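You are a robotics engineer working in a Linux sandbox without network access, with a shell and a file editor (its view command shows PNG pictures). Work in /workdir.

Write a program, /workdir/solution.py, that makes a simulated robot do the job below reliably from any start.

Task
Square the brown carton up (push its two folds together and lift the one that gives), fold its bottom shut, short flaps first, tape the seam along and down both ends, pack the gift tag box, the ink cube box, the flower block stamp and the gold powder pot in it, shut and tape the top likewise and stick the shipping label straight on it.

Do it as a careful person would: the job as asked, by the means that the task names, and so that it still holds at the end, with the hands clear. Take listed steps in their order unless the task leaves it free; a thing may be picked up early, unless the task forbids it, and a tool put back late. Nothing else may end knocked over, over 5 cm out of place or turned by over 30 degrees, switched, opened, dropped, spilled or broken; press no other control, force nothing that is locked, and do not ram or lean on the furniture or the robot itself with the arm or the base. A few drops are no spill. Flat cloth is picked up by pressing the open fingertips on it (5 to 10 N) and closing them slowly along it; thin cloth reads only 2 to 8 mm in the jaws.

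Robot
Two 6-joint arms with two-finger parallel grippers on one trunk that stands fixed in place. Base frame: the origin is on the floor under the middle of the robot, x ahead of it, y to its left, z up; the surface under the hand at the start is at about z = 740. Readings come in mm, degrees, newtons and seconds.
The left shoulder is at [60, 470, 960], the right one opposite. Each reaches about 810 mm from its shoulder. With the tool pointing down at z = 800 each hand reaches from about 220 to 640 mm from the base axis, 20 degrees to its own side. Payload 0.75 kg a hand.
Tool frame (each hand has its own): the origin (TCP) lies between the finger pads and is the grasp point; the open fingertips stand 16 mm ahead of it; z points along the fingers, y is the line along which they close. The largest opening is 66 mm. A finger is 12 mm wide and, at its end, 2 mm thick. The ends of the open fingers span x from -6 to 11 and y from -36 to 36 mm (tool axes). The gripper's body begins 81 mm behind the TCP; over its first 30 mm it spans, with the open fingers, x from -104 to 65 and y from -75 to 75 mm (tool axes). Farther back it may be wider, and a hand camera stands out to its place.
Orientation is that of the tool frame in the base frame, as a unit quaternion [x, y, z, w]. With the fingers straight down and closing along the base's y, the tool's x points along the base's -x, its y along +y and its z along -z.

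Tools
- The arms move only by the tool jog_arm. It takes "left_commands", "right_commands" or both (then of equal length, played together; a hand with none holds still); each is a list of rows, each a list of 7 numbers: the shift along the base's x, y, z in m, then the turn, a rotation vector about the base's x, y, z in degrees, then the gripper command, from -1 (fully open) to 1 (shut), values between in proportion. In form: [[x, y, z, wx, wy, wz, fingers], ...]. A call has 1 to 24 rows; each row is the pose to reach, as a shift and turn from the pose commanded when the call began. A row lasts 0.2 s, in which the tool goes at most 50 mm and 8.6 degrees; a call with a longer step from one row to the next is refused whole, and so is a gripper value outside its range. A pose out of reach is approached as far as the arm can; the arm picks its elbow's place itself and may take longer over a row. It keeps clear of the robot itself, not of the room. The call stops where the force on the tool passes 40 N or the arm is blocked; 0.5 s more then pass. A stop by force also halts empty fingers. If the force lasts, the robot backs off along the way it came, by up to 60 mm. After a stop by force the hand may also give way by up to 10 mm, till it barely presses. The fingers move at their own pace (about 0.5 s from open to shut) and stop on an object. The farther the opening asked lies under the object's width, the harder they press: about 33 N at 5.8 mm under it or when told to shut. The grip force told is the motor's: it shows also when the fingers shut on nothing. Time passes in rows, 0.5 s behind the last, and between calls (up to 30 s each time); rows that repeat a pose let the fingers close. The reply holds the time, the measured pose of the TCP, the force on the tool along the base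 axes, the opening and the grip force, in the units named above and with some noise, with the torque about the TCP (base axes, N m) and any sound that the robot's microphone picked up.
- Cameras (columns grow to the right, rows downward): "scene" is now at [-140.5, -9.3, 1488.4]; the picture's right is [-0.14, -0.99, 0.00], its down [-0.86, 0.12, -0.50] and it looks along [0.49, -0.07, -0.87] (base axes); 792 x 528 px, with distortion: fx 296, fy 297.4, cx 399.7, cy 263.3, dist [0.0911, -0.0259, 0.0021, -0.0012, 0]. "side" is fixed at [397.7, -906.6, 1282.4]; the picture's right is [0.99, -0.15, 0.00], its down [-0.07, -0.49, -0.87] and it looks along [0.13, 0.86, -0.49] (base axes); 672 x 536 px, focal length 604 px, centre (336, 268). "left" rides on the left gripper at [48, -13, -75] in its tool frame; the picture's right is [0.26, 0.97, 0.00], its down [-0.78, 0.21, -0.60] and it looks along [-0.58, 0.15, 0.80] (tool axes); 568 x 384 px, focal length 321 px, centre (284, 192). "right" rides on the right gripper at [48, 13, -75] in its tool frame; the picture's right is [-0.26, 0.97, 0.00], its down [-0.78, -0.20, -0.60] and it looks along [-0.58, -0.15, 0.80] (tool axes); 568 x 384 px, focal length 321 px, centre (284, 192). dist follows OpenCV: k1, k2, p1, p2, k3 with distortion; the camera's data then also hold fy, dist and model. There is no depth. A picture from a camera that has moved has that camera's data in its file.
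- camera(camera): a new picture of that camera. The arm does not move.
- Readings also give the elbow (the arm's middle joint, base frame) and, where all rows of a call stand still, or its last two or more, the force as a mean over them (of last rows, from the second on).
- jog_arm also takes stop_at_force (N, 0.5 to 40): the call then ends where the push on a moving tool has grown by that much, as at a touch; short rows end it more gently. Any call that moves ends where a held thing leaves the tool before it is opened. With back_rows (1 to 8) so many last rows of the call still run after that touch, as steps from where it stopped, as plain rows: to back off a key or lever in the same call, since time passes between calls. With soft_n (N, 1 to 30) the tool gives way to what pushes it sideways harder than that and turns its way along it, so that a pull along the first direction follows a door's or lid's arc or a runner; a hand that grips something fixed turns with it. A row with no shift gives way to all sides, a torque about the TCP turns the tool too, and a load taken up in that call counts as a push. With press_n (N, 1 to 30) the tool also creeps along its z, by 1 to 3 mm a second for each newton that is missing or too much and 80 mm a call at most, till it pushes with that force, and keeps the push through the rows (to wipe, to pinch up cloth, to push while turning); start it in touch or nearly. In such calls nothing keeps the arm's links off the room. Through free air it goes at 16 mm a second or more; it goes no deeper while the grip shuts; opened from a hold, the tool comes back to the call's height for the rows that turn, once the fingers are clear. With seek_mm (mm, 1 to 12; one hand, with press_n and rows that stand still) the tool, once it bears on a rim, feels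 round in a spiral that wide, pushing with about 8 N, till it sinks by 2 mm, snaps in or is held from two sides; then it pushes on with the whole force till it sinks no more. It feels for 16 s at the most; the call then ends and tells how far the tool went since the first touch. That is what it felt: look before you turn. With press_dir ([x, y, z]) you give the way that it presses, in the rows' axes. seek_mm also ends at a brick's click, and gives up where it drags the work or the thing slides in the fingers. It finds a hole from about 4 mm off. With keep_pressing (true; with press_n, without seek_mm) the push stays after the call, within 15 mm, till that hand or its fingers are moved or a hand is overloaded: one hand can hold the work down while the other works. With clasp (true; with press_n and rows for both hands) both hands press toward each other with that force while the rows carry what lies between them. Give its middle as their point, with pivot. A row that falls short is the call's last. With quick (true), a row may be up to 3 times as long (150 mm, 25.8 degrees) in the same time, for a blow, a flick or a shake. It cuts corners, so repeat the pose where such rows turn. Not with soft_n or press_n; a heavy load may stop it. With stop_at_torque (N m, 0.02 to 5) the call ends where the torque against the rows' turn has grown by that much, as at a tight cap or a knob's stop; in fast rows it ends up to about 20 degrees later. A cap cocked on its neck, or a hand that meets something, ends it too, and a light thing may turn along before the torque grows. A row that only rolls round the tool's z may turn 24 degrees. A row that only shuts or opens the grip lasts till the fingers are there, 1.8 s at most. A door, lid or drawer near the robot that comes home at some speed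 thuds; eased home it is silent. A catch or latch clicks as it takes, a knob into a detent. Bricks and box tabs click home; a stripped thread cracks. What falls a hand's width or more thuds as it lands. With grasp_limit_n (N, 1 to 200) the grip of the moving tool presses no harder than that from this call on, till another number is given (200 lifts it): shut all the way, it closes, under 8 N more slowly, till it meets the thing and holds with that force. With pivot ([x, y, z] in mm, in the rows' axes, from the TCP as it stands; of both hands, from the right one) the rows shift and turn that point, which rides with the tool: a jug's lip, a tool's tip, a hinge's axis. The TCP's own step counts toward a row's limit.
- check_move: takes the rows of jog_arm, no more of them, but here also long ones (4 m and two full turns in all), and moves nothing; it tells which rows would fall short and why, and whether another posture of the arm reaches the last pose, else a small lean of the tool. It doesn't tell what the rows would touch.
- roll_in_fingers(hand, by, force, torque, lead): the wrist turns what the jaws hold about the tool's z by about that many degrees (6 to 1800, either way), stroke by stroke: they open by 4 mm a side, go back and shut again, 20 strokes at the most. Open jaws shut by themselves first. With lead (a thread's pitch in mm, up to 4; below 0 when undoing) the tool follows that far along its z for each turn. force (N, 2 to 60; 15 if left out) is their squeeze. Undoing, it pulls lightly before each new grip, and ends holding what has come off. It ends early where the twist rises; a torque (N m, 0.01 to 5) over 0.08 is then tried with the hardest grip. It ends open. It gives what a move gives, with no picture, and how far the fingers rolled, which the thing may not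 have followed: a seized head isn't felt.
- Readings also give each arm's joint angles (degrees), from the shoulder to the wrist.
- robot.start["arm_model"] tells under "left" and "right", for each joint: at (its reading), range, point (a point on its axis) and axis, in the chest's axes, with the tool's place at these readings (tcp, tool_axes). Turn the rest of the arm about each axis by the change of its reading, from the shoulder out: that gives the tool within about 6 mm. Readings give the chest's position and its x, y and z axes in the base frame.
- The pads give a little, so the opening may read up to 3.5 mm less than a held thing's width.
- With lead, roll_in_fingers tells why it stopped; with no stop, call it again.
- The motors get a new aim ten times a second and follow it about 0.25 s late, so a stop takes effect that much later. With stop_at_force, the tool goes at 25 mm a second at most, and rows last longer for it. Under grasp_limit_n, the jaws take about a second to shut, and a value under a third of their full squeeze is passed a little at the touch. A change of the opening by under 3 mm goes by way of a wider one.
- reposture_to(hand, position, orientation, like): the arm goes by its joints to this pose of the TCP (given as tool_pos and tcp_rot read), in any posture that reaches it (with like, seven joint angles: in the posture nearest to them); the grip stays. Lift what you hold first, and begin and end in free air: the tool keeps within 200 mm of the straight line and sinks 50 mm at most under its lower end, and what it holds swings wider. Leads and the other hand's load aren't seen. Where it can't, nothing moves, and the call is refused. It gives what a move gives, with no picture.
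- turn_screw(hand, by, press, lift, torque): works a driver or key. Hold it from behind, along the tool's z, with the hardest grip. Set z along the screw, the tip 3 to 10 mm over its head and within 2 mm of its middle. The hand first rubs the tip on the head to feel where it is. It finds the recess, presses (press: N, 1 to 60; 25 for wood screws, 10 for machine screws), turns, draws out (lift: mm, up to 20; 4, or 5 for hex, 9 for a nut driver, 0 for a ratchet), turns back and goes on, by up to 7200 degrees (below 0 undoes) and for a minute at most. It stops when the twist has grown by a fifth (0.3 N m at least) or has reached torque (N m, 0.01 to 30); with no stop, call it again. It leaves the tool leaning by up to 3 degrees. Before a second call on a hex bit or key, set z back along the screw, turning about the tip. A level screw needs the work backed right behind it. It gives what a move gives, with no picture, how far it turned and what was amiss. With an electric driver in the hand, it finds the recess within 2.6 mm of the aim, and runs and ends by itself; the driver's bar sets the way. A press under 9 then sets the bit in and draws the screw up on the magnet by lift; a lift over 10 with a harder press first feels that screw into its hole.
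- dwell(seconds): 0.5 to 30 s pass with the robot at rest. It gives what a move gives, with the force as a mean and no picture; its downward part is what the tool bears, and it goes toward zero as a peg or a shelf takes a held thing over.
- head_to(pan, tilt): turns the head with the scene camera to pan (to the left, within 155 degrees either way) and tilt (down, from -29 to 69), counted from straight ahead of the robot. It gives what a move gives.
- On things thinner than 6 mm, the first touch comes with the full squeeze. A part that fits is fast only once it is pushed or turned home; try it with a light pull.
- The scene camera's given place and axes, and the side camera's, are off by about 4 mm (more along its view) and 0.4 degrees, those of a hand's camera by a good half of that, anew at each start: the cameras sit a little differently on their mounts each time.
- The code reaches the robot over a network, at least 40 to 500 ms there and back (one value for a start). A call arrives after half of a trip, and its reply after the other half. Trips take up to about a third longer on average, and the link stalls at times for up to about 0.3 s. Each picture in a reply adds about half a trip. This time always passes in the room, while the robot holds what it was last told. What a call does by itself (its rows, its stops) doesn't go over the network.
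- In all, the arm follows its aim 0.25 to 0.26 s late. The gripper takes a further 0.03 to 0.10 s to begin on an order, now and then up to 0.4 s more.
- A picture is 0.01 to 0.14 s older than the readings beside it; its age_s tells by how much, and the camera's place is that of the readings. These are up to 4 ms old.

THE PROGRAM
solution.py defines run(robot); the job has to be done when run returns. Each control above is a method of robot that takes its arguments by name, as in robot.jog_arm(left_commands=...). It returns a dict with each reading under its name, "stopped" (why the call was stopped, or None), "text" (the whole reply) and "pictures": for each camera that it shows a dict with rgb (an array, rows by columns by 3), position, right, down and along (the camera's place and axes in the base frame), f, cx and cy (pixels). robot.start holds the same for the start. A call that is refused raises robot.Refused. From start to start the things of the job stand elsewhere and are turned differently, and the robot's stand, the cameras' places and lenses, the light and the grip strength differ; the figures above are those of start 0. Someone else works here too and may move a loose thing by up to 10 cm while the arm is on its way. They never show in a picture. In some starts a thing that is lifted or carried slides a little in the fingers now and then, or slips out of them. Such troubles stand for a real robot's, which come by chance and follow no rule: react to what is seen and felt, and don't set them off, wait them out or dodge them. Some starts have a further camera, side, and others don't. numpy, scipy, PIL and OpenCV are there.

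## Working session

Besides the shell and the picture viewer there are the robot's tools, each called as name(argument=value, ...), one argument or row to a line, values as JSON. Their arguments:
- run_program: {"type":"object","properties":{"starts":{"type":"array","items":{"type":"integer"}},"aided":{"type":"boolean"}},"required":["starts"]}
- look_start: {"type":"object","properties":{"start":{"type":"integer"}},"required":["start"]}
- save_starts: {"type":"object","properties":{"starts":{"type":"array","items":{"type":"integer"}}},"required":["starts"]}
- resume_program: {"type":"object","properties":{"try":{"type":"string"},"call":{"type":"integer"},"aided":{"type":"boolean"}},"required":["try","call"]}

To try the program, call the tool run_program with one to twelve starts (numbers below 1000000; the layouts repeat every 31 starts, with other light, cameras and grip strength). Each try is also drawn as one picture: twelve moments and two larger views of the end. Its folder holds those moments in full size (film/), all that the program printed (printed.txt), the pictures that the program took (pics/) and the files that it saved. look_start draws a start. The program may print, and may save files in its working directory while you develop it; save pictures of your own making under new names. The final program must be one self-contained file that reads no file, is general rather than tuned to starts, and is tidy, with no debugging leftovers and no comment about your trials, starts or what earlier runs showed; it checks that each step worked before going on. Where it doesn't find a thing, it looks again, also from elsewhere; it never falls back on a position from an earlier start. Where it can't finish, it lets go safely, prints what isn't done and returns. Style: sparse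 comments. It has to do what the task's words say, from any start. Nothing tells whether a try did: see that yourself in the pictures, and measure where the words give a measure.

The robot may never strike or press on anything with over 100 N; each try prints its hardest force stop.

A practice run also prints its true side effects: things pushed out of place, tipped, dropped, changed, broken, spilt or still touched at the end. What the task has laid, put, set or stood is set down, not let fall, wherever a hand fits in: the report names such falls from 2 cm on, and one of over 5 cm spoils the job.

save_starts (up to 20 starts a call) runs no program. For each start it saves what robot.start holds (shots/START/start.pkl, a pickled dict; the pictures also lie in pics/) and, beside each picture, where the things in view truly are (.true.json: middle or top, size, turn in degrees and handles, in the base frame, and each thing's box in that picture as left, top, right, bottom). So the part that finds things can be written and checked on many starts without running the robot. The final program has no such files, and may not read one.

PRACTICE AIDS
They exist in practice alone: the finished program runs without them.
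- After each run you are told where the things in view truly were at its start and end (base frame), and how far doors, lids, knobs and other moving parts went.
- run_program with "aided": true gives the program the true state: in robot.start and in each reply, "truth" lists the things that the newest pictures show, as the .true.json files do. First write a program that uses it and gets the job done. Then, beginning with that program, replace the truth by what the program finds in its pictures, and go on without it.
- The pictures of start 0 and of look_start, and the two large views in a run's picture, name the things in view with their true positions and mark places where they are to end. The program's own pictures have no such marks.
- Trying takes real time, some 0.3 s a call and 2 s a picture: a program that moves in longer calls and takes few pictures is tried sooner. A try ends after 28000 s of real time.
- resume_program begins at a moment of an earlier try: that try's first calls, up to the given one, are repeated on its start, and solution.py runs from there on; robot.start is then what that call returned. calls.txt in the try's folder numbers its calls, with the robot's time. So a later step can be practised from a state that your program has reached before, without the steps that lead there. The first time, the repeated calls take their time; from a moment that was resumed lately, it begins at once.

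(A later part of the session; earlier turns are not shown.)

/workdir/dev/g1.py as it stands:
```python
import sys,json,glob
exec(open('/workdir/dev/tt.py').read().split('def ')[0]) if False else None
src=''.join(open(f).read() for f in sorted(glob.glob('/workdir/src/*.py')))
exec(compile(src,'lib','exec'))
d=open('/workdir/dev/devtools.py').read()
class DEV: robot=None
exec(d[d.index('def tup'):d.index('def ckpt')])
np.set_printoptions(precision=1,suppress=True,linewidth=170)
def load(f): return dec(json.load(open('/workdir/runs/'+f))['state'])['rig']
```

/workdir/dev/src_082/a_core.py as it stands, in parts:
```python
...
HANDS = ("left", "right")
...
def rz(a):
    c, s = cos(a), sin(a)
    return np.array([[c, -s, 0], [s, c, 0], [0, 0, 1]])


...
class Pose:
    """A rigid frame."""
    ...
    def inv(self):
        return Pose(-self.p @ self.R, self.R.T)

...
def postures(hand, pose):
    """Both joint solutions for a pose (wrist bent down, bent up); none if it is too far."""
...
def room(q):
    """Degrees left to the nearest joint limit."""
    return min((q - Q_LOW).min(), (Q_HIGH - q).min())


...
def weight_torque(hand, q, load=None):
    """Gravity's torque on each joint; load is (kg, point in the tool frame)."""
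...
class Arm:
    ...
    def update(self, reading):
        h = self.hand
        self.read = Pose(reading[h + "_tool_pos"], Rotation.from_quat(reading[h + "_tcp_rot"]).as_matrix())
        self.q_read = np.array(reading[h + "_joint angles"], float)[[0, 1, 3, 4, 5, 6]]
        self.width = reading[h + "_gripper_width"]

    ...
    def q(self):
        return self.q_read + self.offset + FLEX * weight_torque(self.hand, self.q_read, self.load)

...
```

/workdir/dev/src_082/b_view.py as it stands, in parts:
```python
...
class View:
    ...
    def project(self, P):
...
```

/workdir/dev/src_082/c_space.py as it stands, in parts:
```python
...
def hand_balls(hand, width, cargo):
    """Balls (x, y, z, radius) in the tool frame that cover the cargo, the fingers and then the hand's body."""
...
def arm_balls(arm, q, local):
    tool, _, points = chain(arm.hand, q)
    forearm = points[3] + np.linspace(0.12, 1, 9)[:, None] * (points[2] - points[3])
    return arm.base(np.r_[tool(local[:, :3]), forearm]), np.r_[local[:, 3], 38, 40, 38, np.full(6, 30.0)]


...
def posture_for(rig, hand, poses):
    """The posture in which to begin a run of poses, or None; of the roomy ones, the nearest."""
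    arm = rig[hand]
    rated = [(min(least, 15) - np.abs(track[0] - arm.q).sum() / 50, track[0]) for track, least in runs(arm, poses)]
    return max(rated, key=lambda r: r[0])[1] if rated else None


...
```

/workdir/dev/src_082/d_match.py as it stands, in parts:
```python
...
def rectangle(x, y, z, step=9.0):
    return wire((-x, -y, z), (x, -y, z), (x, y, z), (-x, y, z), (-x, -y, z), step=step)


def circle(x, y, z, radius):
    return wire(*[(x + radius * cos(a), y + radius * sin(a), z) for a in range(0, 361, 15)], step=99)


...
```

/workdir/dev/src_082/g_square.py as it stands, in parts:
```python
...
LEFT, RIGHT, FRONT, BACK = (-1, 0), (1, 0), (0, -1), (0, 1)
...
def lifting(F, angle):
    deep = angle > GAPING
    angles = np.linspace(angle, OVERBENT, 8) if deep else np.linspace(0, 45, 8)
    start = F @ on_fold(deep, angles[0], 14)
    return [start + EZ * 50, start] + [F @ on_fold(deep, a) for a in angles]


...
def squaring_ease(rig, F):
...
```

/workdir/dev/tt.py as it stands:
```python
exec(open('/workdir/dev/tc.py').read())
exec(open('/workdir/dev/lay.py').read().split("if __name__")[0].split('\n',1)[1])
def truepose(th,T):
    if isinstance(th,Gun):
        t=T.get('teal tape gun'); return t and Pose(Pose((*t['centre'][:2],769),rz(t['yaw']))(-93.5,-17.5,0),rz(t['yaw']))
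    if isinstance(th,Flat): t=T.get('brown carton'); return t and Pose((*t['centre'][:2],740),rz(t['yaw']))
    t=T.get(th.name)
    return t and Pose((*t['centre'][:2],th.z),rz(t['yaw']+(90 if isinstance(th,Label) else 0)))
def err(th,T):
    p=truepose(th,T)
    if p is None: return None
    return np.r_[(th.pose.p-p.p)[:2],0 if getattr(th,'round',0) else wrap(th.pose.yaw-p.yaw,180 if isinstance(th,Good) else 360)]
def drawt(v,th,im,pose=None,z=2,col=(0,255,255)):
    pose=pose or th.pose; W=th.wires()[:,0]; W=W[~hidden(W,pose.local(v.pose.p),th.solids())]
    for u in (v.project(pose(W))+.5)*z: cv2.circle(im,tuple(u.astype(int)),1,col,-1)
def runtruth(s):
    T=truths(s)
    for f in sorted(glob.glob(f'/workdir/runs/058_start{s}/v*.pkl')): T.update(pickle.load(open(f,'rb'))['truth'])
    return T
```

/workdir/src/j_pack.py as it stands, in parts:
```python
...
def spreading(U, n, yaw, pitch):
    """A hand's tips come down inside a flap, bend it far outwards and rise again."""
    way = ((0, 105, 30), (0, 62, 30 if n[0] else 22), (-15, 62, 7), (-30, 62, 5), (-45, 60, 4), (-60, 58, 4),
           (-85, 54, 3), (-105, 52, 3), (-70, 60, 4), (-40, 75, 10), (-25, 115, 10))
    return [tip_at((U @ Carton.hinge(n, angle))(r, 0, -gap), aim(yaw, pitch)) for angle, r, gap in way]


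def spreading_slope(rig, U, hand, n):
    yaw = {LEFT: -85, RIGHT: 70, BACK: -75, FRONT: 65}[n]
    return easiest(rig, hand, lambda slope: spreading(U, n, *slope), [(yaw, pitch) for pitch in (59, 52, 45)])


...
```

```bash
cd /workdir; for s in 231 234 227 148 149 150 151 152 153 154 155; do awk -v s=$s '/\] hold/{h=$0; sub(/.*hold/,"",h); sub(/tilt.*/,"",h)} /roller \[125. -52.\]/{g=$0; sub(/.*gunerr/,"",g); sub(/tilt.*/,"",g); printf "%s %s gunerr%s\n",s,h,g}' runs/083_start$s/log.txt | sed 's/  */ /g'; done; grep -h "gripped l" runs/083_start*/log.txt | sed 's/.*err//; s/F\[.*\]//; s/  */ /g' | awk '{printf "%s | ", $0}' | cut -c1-1500; echo; grep -A3 -B8 -m1 "FAILED" runs/083_start148/log.txt | cut -c1-330; sed -n '/DONE 12/,/FAILED/p' runs/083_start227/log.txt | cut -c1-200; grep -B6 -A6 -m1 FAILED runs/083_start154/log.txt | cut -c1-420
```

```text
231 [-0. 0. -0.] [-0. 7.4 -0. ] gunerr [-0.6 -3.8 0.1] 
231 [-0. 0. -0.] [-0. 7.1 0. ] gunerr [ 0.7 -4.1 1.2] 
234 [-0. 0. -0.] [-0. 2.6 -0. ] gunerr [ 3.2 -0.4 -1.7] 
234 [ 7.6 -0. 9.3] [-0. 1.3 -0. ] gunerr [ 5.2 1.3 -11.9] 
227 [-0. 0. 0.] [ 0. 4. -0.] gunerr [-2.4 -2.6 -0.2] 
227 [-0. 0. -0.] [0. 4. 0.] gunerr [-2.2 -2.7 -0.7] 
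148 [0. 0. 0.] [-0. 1.3 -0. ] gunerr [-2.4 -4.4 0.3] 
149 [ 0. 0. -0.] [-0. 1.3 -0. ] gunerr [-3.6 0.6 -1.2] 
149 [-0. 0. -0.] [0. 0.5 0. ] gunerr [-4.3 0.3 -0.3] 
150 [ 0.5 -0. 0.3] [ 0. 9.8 -0. ] gunerr [ 0.6 0.2 -1.7] 
150 [ 0.8 -0. 0.8] [-0. 9.3 -0. ] gunerr [ 1.5 0.2 -1.3] 
151 [ 0. -0. 0.] [-0. 0.8 -0. ] gunerr [-2.2 0.8 -1. ] 
151 [ 0. -0. 0.] [0. 1.3 0. ] gunerr [-2.2 0.4 -0.7] 
152 [-0. 0. -0.] [-0. 4. -0.] gunerr [-2.6 -5.2 0.3] 
152 [0. 0. 0.] [-0. 0.5 0. ] gunerr [-1.7 -5. -0.9] 
153 [-0. 0. -0.] [0. 0. 0.] gunerr [-4.8 -6.2 -0.8] 
153 [-0. -0. -0.] [-0. 0. -0.] gunerr [-5. -5.1 0.7] 
154 [5.5 0. 7.7] [0. 0.5 0. ] gunerr [-3.8 0.8 -7.7] 
154 [ 0.1 -0. 0.1] [-0. 0. -0.] gunerr [-4.3 -1.2 0.4] 
155 [-0. 0. -0.] [0. 8.7 0. ] gunerr [-4.2 -6.1 -0.1] 
155 [ 1. -0. 2.] [-0. 8.9 -0. ] gunerr [-3.9 -5. -2.5] 
[-1.1 0.7 2.1] [ 0.1 -0.1 0.2] w50.0 32.6 | [-0.3 0.6 -0.6] [-0.1 0.3 0.3] w37.1 33.2 | [-0.7 0.2 0.9] [-0.1 0.1 0.3] w40.8 32.9 | [ 1.4 -1.1 -0.6] [ 0.3 -0.3 0.1] w46.2 33.0 | [ 0.9 0.7 -0.3] [-0.1 -0.2 -0.1] w50.3 25.6 | [-1.9 -0.7 0.4] [-0.1 0. 0.5] w37.1 26.4 | [-2.6 0.3 -1. ] [-0.1 0.2 -0.1] w41.0 26.2 | [1.3 0.6 1.3] [-0.1 -0.2 -0. ] w46.4 26.0 | [-0.9 0.7 1.1] [-0.2 -0.1 0.3] w50.2 33.0 | [-0.3 1. -0.4] [ 0. -0.1 0.2] w38.7 32.7 | [-2. -0.5 -1.5] [0. 0.5 0.2] w40.8 33.1 | [ 2.3 -1.1 1.6] [-0.2 -0.3 -0.3] w46.0 33.1 | [ 1.3 -0.4 1.4] [-0.1 -0.3 0.1] w50.2 33.1 | [ 0.4 -0.5 1.3] [-0.1 -0. -0. ] w37.1 33.3 | [ 0.6 0.5 -0.8] [ 0. -0.2 -0.1] w40.9 33.5 | [-0.8 -2.2 0.4] [-0.2 -0.1 0.3] w46.1 33.1 | [-0.7 -0.2 -0.7] [ 0.1 -0. -0. ] w50.4 33.0 | [-0.3 0.5 1.2] [ 0.2 -0.1 -0. ] w37.2 33.3 | [-0.9 -0.8 1.1] [-0.3 -0.1 -0.2] w40.8 32.8 | [-0.3 0.4 -0.3] [-0.1 -0.3 -0. ] w46.0 33.2 | [-1.5 -0.4 -0. ] [0.2 0.1 0. ] w50.2 32.4 | [ 0.2 -0.3 -0.1] [-0.1 -0.1 0.2] w37.2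 33.0 | [ 1.4 -1. 1.8] [-0. -0.1 -0.1] w41.0 33.1 | [-1.1 0.6 1.2] [-0.1 -0.2 0.4] w46.4 32.9 | [-0.8 0. -0.6] [-0.2 0. 0.6] w50.5 22.1 | [-0.2 0.7 -0.3] [-0.1 -0.1 0.2] w37.2 22.3 | [-0.6 0.2 -0.7] [-0.1 -0.2 0. ] w41.6 22.2 | [-0.6 -0.2 -0.5] [ 0.2 -0.3 -0.2] w46.4 22.4 | [ 0.3 -0.5 0.1] [-0.2 -0.2 -0.1] w50.1 33.0 | [ 1. -1.5 1.3] [-0.2 -0.1 0.2] w37.1 33.2 | [-1.4 -0.7 0.4] [-0.1 0.1 -0.2] w41.0 32.8 | [-0.8 -0.7 0.6] [ 0.1 -0.1 -0. ] w46.1 33.6 | [ 0.4 -0.5 2.5] [-0. -0.3 0.2] w50.4 20.6 | [ 0.3 -0.8 2. ] [ 0.2 -0.

[208 552s] DONE 4 tape the bottom real 953
[212 569s] clear_gun_place:2195 q0.55 n181 d13 box [494. -54.] y-52 s0 [90, 90, 90, 90] err [-0.3  2.4 -0.1] [ 0. -0.  0.] true [90, 90, 90, 90] th90
[219 586s] DONE 5 put the gun back real 998
[227 607s] carry:2250 q0.58 n214 d1 box [495. -54.] y-52 s0 [90, 90, 90, 90] err [ 0.2  2.5 -0.3] [ 0. -0.  0.] true [90, 90, '?', '?'] th90
[235 630s] turn_over:2298 q0.72 n223 d3 box [408.  27.] y-109 s0 [-3, 0, -3, 0] err [ 3.5  2.  -0.2] [0. 0. 1.] true [0, 0, 0, 0] th90
[235 630s] DONE 6 turn the carton over real 1061
[240 647s] spread_flaps:2331 q0.67 n209 d1 box [408.  27.] y-109 s0 [-3, 0, -3, 0] err [ 4.5  2.  -0.2] [0. 0. 1.] true [0, 0, 0, 0] th90
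[244 661s]   text: right hand out of reach, approached as far as the arm can: row 9 (row 9: the arm would meet the other arm; short by 6.0 mm and 0.0 degrees)
[244 661s] FAILED spread the flaps a move fell short ['spread_flaps:2330', 'travel:936', 'play:396'] le[ 1.7 -2.2  1. ] F[-7  8 -1] re[-0.  -0.2 -0.5] F[ -8 -11  -1]
[246 661s] box [408.  27.] y-109 s0 [-54, -54, -3, 0] err [ 4.7  1.8 -0.2] [0. 0. 1.] true [-53, -53, 0, 0] th90
[256 690s] find_carton:2614 q0.66 n252 d1 box [409.  27.] y-109 s0 [-51, -57, -3, 0]
[258 703s]   text: right hand out of reach, approached as far as the arm can: row 20 (row 20: the arm would meet the other arm; short by 4.0 mm and 0.0 degrees)
[485 1121s] DONE 12 bring the carton to the label real 1871
[491 1135s] <genexpr>:1506 shipping label False [ 368.8 -405.6] -9 d0 true ([363.0, -406.0, 815.0], -99.0)
[491 1135s] <genexpr>:1506 shipping label True [ 379.8 -404.2] 3 d11 true ([363.0, -406.0, 815.0], -99.0)
[494 1138s] <genexpr>:1506 shipping label False [ 379.8 -404.2] 3 d0 true ([363.0, -406.0, 815.0], -99.0)
[494 1138s] <genexpr>:1506 shipping label True [ 387.3 -399.6] 4 d9 true ([363.0, -406.0, 815.0], -99.0)
[504 1165s] DONE 13 peel the label off real 1936
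[506 1171s] stick_label:2536 q0.53 n117 d0 box [445.  12.] y-71 s0 [90, 90, 90, 90] err [-0.2  4.  -0. ] [ 0. -0.  0.] true [89, 90, 90, 90] th90
[532 1216s] stick_label:2554 q0.49 n166 d4 box [449.  10.] y-70 s0 [90, 90, 90, 90]
[533 1216s] FAILED stick it on the label does not lie straight on the carton ['stick_label:2556', 'require:27'] le[-2.1  0.6 -0. ] F[5 1 1] re[1.4 1.6 0.4] F[ 1  0 -4]
[34 51s] DONE 0 find the things real 91
[34 51s] choose to square the carton 0.7
[39 68s] still_there:1654 True flat [555.1 155.8] y178 a2 true ([550.0, 157.0, 742.0], 178.0) [2.0, 2.0]
[41 77s]   text: stops so far: 1, the hardest at 40 N
[41 77s]   text: stopped in row 22 (right hand): the force on the tool passed its limit at 40 N (the readings are from after the stop); the commanded pose is now the measured one
[41 77s] FAILED square the carton a move was stopped: stopped in row 22 (right hand): the force on the tool passed its limit at 40 N (the readings are from after the stop); the commanded pose is now the measured one ['square_carton:1712', 'slide:1645', '_dmove:2862', 'move:361', 'play:392'] le[-0.2  0.1  0.1] F[-5  2  0] re[ 0.6 -0.   1. ] F[8 7 2]
[43 77s] flat [555.1 155.8] y178 a2 true ([518.0, 177.0, 742.0], -145.0) [2.0]
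[44 79s]   text: stops so far: 1, the hardest at 40 N
[45 82s]   text: stops so far: 1, the hardest at 40 N
[46 83s]   text: stops so far: 1, the hardest at 40 N
[47 85s]   text: stops so far: 1, the hardest at 40 N
[48 89s]   text: stops so far: 1, the hardest at 40 N
```

```bash
cd /workdir; sed -n '1,175p' src/g_square.py
```

```text
# ---------------------------------------------------------------- squaring the carton

LYING = Pose((0, 0, WIDTH + CARD), rx(90))
ON_FLAPS, ON_END = TABLE + 46 + FLAP, TABLE + 47
BOX_HALF = (LENGTH + CARD, WIDTH + CARD)
LEFT, RIGHT, FRONT, BACK = (-1, 0), (1, 0), (0, -1), (0, 1)
GAPING, EASED, OVERBENT = 8, 13, 138


def pin(deep, y, z):
    """The left hand's tips on the lowest flap, in the flat carton's frame."""
    return tip_at((55, y, z), aim(66, 42, 90)) if deep else tip_at((28, y, z), aim(75, 50, 90))


def on_fold(deep, angle, off=0.0):
    """The right hand against the fold that rises; one open finger gets under it while it lies flat."""
    if not deep:
        return tip_at((105 + 147 * cos(angle) + off, -85, 3 + 150 * sin(angle)),
                      aim(180, np.interp(angle, (10, 45), (75, 62)), 90), -1)
    yaw, pitch = np.interp(angle, (45, OVERBENT), (180, 152)), np.interp(angle, (20, 90, OVERBENT), (66, 45, 33))
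    fold = vec(108 + off, -25, 0) + ry(-angle) @ EX * 150
    return tip_at(fold - ry(-max(angle, pitch)) @ EX * np.interp(angle, (45, OVERBENT), (13, 62)), aim(yaw, pitch, 90))


def pinning(F, deep):
    return [F @ pin(deep, y, z) for y, z in ((-138, 50), (-138, 8), (-102 if deep else -112, 5))]


def lifting(F, angle):
    deep = angle > GAPING
    angles = np.linspace(angle, OVERBENT, 8) if deep else np.linspace(0, 45, 8)
    start = F @ on_fold(deep, angles[0], 14)
    return [start + EZ * 50, start] + [F @ on_fold(deep, a) for a in angles]


def raising(lying, upright, side, swerve=0):
    """The left hand's poses for gripping the upper long flap and standing the carton on its top flaps.

    The carton swerves on its way so that the wrist stays bent."""
    grip = Pose((-5, WIDTH + CARD / 2, 108), frame((1, 0, -1), (0, side, 0)))
    poses = [(lying @ grip).ahead(-60)]
    for t, z in ((0, 0), (0, 25), (0.25, 55), (0.5, 62), (0.75, 48), (1, 22), (1, 1)):
        pose = lying.towards(upright, t) + EZ * z
        poses.append((pose @ grip).turned(rz(swerve * sin(180 * t)), pose(grip.p)))
    return poses


def squaring_ease(rig, F):
    feet = footprints(rig)
    leaning = feet + np.outer(np.minimum(2 * (feet[:, 2] - TABLE), 106), F.R[:, 0])
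    yield (floor_gap(leaning, F, (105, 121)) + 45) / 50
    yield (rig.mat.local(F(28, -140, 0))[0] + MAT[0] + 30) / 15
    for deep in (True, False):
        yield ease(rig, "left", pinning(F, deep), clear=8)
        yield ease(rig, "right", lifting(F, EASED * deep), clear=12, width=0 if deep else 66)
    yield max(ease(rig, "left", raising(F @ LYING, F @ LYING, side)[:3]) for side in (1, -1))


def slide(rig, flat):
    """Both hands press on the flat carton and slide it to where it can be squared."""
    feet = footprints(rig)

    def rate(F):
        yield (floor_gap(feet, F @ Flat.MIDDLE, Flat.HALF) + 5) / 20
        yield from squaring_ease(rig, F)

    sites = spots(485, rig.mat.p[1] + 100, TABLE, (-90, -98, -82, -106, -74), 96, 12)
    goal = choose(sites, rate, "to square the carton")
    start, end = flat.pose @ Flat.MIDDLE, goal @ Flat.MIDDLE
    count = int(max(np.divide(start.apart(end), (30, 10)))) + 1
    shifts = [vec(x, y, 0) for x in range(-60, 61, 10) for y in range(-60, 61, 10)]
    path = [start]
    for t in np.arange(1, count) / count:
        direct = start.towards(end, t)
        merits = [min(floor_gap(feet, direct + d, Flat.HALF), 12) - 0.15 * np.linalg.norm(d) for d in shifts]
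        path.append(direct + shifts[np.argmax(merits)])
    path = (path + [end])[:7]
    across = start.towards(path[-1], 0.5).R.T @ EY
    levels = [start + EZ * 55] + path + [path[-1] + EZ * 55]
    ways = {}
    for h in HANDS:
        options = [[tip_at(pose(-SIDE[h] * across * radius + EZ * 9), aim(SIDE[h] * yaw, pitch)) for pose in levels]
                   for radius in (135, 105, 75) for yaw in (50, 75, 25) for pitch in (70, 62, 80, 54)]
        ways[h] = choose(options, lambda poses: [ease(rig, h, poses)], "to slide the carton")
        travel(rig, h, *ways[h], grip=SHUT)
    if still_there(rig, flat):
        rig.move({h: ways[h][1] + EZ * 12 for h in HANDS})
        rig.move(*[{h: (ways[h][i], None, -EZ * 6) for h in HANDS} for i in range(1, len(levels) - 1)], speed=9)
        rig.move({h: ways[h][-2] + EZ * 4 for h in HANDS}, {h: ways[h][-1] for h in HANDS}, speed=15)
        flat.pose = path[-1] @ Flat.MIDDLE.inv()
    park(rig, *HANDS)


def still_there(rig, flat):
    """A carton that the hands hide twice running, and that lay still in between, is taken to be there."""
    before, views = flat.pose, [rig.look(name) for name in ("scene", *HANDS)]
    if flat.find(views) or flat.find(views[:1]):
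        return before.apart(flat.pose)[0] < 15
    earlier, flat.hidden_at = flat.hidden_at, before
    return earlier is not None and before.apart(earlier)[0] < 8


def ease_creases(rig, flat, wedge):
    """Pins the lowest flap's rim, pushes the folds together and lifts the one that gives, half way.

    The carton then gapes enough for the tips to get inside."""
    F = flat.pose
    rig.move({"left": F @ pin(False, -140, 8), "right": F @ on_fold(False, 0, 14)}, speed=15)
    rig.go("left", F @ pin(False, -140, -1), push=-EZ * 5, speed=3)
    floor = rig["left"].tip[2] - TABLE
    rig.go("left", F @ pin(False, -135, floor + wedge), speed=3)
    rig.settle(*HANDS, within=0.8)
    rig.go("left", F @ pin(False, -112, floor + wedge), speed=6)
    rig.go("left", F @ pin(False, -112, floor + 2.5), push=-EZ * 12, speed=4)
    rig.go("right", F @ on_fold(False, 0), push=-F.R[:, 0] * 6, speed=4)
    rig.go("right", *[F @ on_fold(False, a) for a in (10, 20, 30, 45)], push=-F.R[:, 0] * 6, speed=8)
    away = [F @ on_fold(False, *p) for p in ((25, -2), (EASED, 4), (EASED, 20))]
    rig.go("right", *away, away[-1] + EZ * 50, speed=12)
    rig.go("left", F @ pin(False, -125, 10), F @ pin(False, -145, 50))
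    flat.angle = EASED


def lift_fold(rig, flat):
    """Pins the lowest flap and holds the fold so far past upright that the carton springs back square."""
    F, start = flat.pose, max(EASED, flat.angle - 3)
    rig.move({"left": F @ pin(True, -135, 12), "right": F @ on_fold(True, start, 14)}, speed=15)
    rig.settle(*HANDS, within=1.5)
    rig.go("left", F @ pin(True, -102, 11), speed=10)
    rig.go("left", F @ pin(True, -102, 5), push=-EZ * 12, speed=4)
    rig.go("right", F @ on_fold(True, start), push=-F.R[:, 0] * 6, speed=4)
    rig.move(*[{"right": (F @ on_fold(True, a), None, F.R @ vec(-5 - a / 60, 0, 7 * min(cos(a), 0)))}
               for a in np.linspace(start, OVERBENT, 10)[1:]], speed=10)
    rig.call("dwell", seconds=10)
    back = [F @ on_fold(True, *p) for p in ((120, 0), (100, 0), (85, 10), (70, 20))]
    rig.go("right", *back, back[-1] + EZ * 50, speed=15)
    rig.go("left", F @ pin(True, -102, 11), F @ pin(True, -140, 12), F @ pin(True, -150, 60), speed=12)
    flat.angle = 80
    park(rig, *HANDS)
    views = [rig.look("scene")]
    fits = [Carton(F @ LYING + F.R[:, 0] * WIDTH * sin(a), a).fit(views, 35, 12, 0) for a in range(-4, 33, 4)]
    box, quality, _ = max(fits, key=lambda fit: fit[1])
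    if quality < 0.42:
        flat.angle = 45
    elif box.shear > 14:
        flat.pose, flat.angle = box.pose @ LYING.inv() - box.pose.R[:, 0] * WIDTH * sin(box.shear), 90 - box.shear
    else:
        rig.things["carton"] = box


def square_carton(rig):
    flat, enough = rig.things["carton"], 0.45
    for wedge in (6, 6, 7.5, 4.5) * 3:
        deep = flat.angle > GAPING
        if flat.angle < 22 and min(squaring_ease(rig, flat.pose)) < enough:
            slide(rig, flat)
            enough *= 0.6
        else:
            travel(rig, "left", *pinning(flat.pose, deep), grip=SHUT)
            travel(rig, "right", *lifting(flat.pose, flat.angle), grip=SHUT if deep else OPEN)
            if flat.angle > 55 or still_there(rig, flat):
                lift_fold(rig, flat) if deep else ease_creases(rig, flat, wedge)
        if rig.things["carton"] is not flat:
            return
        if flat.angle < 55:
            seek(rig, "left", flat, rig.mat.p, 0)
    raise Failed("the carton did not open")


def stand_up(rig):
    """Stands the carton up with its bottom on top."""
    box, feet, arm = rig.things["carton"], footprints(rig), rig["left"]
    if box.pose.R[2, 2] > 0.9:
        return

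    def rate(option):
```

```bash
cd /workdir; ls runs/083_start225/ck* runs/083_start148/ck_t2[34]* | tr '\n' ' '; ls runs/083_start227/v4[89]* | tr '\n' ' '; cat > /tmp/t.py <<'E'
exec(open('/workdir/dev/g1.py').read())
import pickle
def view(f):
    d=pickle.load(open(f,'rb')); v=object.__new__(View); v.__dict__.update(d); v.pose=Pose(*d['pose']); return v
for f in ('ck_t80','ck_t117'):
    rig=load(f'083_start225/{f}.json'); flat=rig.things['carton']; F=flat.pose; print(F.p,F.yaw,flat.angle,np.round(list(squaring_ease(rig,F)),2))
    for p in lifting(F,max(13,flat.angle)):
        qs=postures('right',rig['right'].base.inv()@p); print('  ',p.p,[(round(room(q)),round(abs(weight_torque('right',q)[1]),1),round(q[4])) for q in qs])
for r,ck in (('083_start148','ck_6'),('083_start149','ck_6'),('083_start150','ck_6'),('083_start151','ck_6'),('083_start152','ck_6'),('083_start153','ck_6'),('083_start154','ck_6'),('083_start155','ck_6'),('083_start231','ck_6'),('083_start234','ck_6'),('083_start227','ck_6')):
    rig=load(f'{r}/{ck}.json'); box=rig.things['carton']; out=[]
    for pair in ((LEFT,RIGHT),(BACK,FRONT)):
        st={h:(n,*spreading_slope(rig,box.pose,h,n)[1]) for h,n in zip(HANDS,pair)}
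        g=[]
        for k in (0,1,2):
            B=[arm_balls(rig[h],posture_for(rig,h,spreading(box.pose,*st[h])[k:]),hand_balls(h,0,None)) for h in HANDS]
            g.append(round((cdist(B[0][0],B[1][0])-B[0][1][:,None]-B[1][1]).min()))
        out.append((st['left'][1:],st['right'][1:],g))
    print(r,box.pose.p[:2].round(),round(box.pose.yaw),out)
rig=load('083_start227/ck_12.json'); L=rig.things['shipping label']; ims=[]
import glob
for f in sorted(glob.glob('/workdir/runs/083_start227/v49[0-5]*.pkl'))[:2]+sorted(glob.glob('/workdir/runs/083_start227/v48[89]*.pkl'))[:0]:
    v=view(f); im=v.rgb[:,:,::-1].copy()
    for pose,c in ((Pose((363,-406,815),rz(-9)),(0,255,0)),(Pose((379.8,-404.2,815),rz(3)),(0,0,255))):
        uv=v.project(pose(rectangle(57,38,0,5)[:,0])); uv=uv[0] if isinstance(uv,tuple) else uv
        for p in uv: cv2.circle(im,(int(p[0]),int(p[1])),1,c,-1)
    ims.append(cv2.resize(im if 'right' in f else im[150:400,430:790],(852,576)))
cv2.imwrite('/tmp/l.png',np.hstack(ims))
E
python3 /tmp/t.py
```

```text
runs/083_start148/ck_t235.json runs/083_start148/ck_t240.json runs/083_start225/ck_0.json runs/083_start225/ck_t117.json runs/083_start225/ck_t133.json runs/083_start225/ck_t149.json runs/083_start225/ck_t45.json runs/083_start225/ck_t63.json runs/083_start225/ck_t80.json runs/083_start227/v485_scene.jpg runs/083_start227/v485_scene.pkl runs/083_start227/v490_right.jpg runs/083_start227/v490_right.pkl runs/083_start227/v491_scene.jpg runs/083_start227/v491_scene.pkl runs/083_start227/v493_right.jpg runs/083_start227/v493_right.pkl runs/083_start227/v494_scene.jpg runs/083_start227/v494_scene.pkl [507.  199.8 740. ] -104.47218078276983 8.5 [1.5 8.2 2.  0.3 1.6 1.8 2.5]
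   [417.9 -55.4 826.5] [(34, np.float64(9.4), 38), (12, np.float64(9.4), -38)]
   [417.9 -55.4 776.5] [(29, np.float64(9.6), 32), (15, np.float64(9.6), -32)]
   [421.4 -41.9 776.5] [(27, np.float64(9.8), 34), (14, np.float64(9.8), -34)]
   [425.7 -25.2 819.6] [(30, np.float64(9.8), 36), (15, np.float64(9.8), -36)]
   [433.1   4.4 853.6] [(30, np.float64(10.1), 36), (17, np.float64(10.1), -36)]
   [442.1  43.  867.9] [(28, np.float64(10.5), 32), (15, np.float64(10.5), -32)]
   [450.3  79.6 867.3] [(23, np.float64(10.9), 27), (10, np.float64(10.9), -27)]
   [457.3 112.  855.1] [(17, np.float64(11.4), 21), (-1, np.float64(11.4), -21)]
   [462.3 137.2 834. ] [(10, np.float64(11.7), 17), (6, np.float64(11.7), -17)]
   [464.9 153.2 807.6] [(3, np.float64(11.9), 16), (3, np.float64(11.9), -16)]
[522.4 216.7 740. ] -99.15094250318872 58.0 [ 1.3  9.2  2.  -1.   1.9  1.4  2.4]
   [467.7  22.6 913.4] [(28, np.float64(10.7), 49), (17, np.float64(10.7), -49)]
   [467.7  22.6 863.4] [(24, np.float64(10.7), 42), (20, np.float64(10.7), -42)]
   [469.9  36.4 863.4] [(22, np.float64(11.0), 44), (18, np.float64(11.0), -44)]
   [473.1  60.7 868.7] [(20, np.float64(11.2), 41), (17, np.float64(11.2), -41)]
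   [476.2  84.6 868.4] [(17, np.float64(11.4), 37), (16, np.float64(11.4), -37)]
   [479.  107.  863.2] [(13, np.float64(11.7), 33), (13, np.float64(11.7), -33)]
   [481.4 127.1 853.7] [(9, np.float64(11.9), 30), (8, np.float64(11.9), -30)]
   [483.2 144.  840.6] [(5, np.float64(12.1), 26), (2, np.float64(12.1), -26)]
   [484.3 157.2 824.9] [(0, np.float64(12.2), 23), (-7, np.float64(12.2), -23)]
   [484.8 166.4 807.6] [(-5, np.float64(12.3), 21), (-5, np.float64(12.3), -21)]
083_start148 [408.  27.] -109 [((-85, 59), (70, 59), [87, 87, 166]), ((-75, 59), (65, 59), [15, 19, 38])]
083_start149 [384.  26.] -103 [((-85, 59), (70, 59), [87, 87, 165]), ((-75, 59), (65, 59), [25, 29, 56])]
083_start150 [413.  27.] -102 [((-85, 59), (70, 59), [87, 87, 165]), ((-75, 59), (65, 59), [25, 29, 57])]
083_start151 [386.  64.] -102 [((-85, 59), (70, 59), [87, 87, 165]), ((-75, 59), (65, 59), [25, 29, 57])]
083_start152 [390.  27.] -103 [((-85, 59), (70, 59), [87, 87, 165]), ((-75, 59), (65, 59), [25, 29, 56])]
083_start153 [406.  28.] -103 [((-85, 59), (70, 59), [87, 87, 165]), ((-75, 59), (65, 59), [25, 29, 56])]
083_start154 [384.  45.] -103 [((-85, 59), (70, 59), [87, 87, 165]), ((-75, 59), (65, 59), [24, 28, 54])]
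083_start155 [409.  25.] -103 [((-85, 59), (70, 59), [87, 87, 165]), ((-75, 59), (65, 59), [24, 29, 55])]
083_start231 [406.  65.] -110 [((-85, 59), (70, 59), [87, 87, 166]), ((-75, 59), (65, 59), [14, 18, 37])]
083_start234 [394.  48.] -102 [((-85, 59), (70, 59), [87, 87, 165]), ((-75, 59), (65, 59), [25, 29, 57])]
083_start227 [409.  26.] -110 [((-85, 59), (70, 59), [87, 87, 166]), ((-75, 59), (65, 59), [14, 18, 37])]
```

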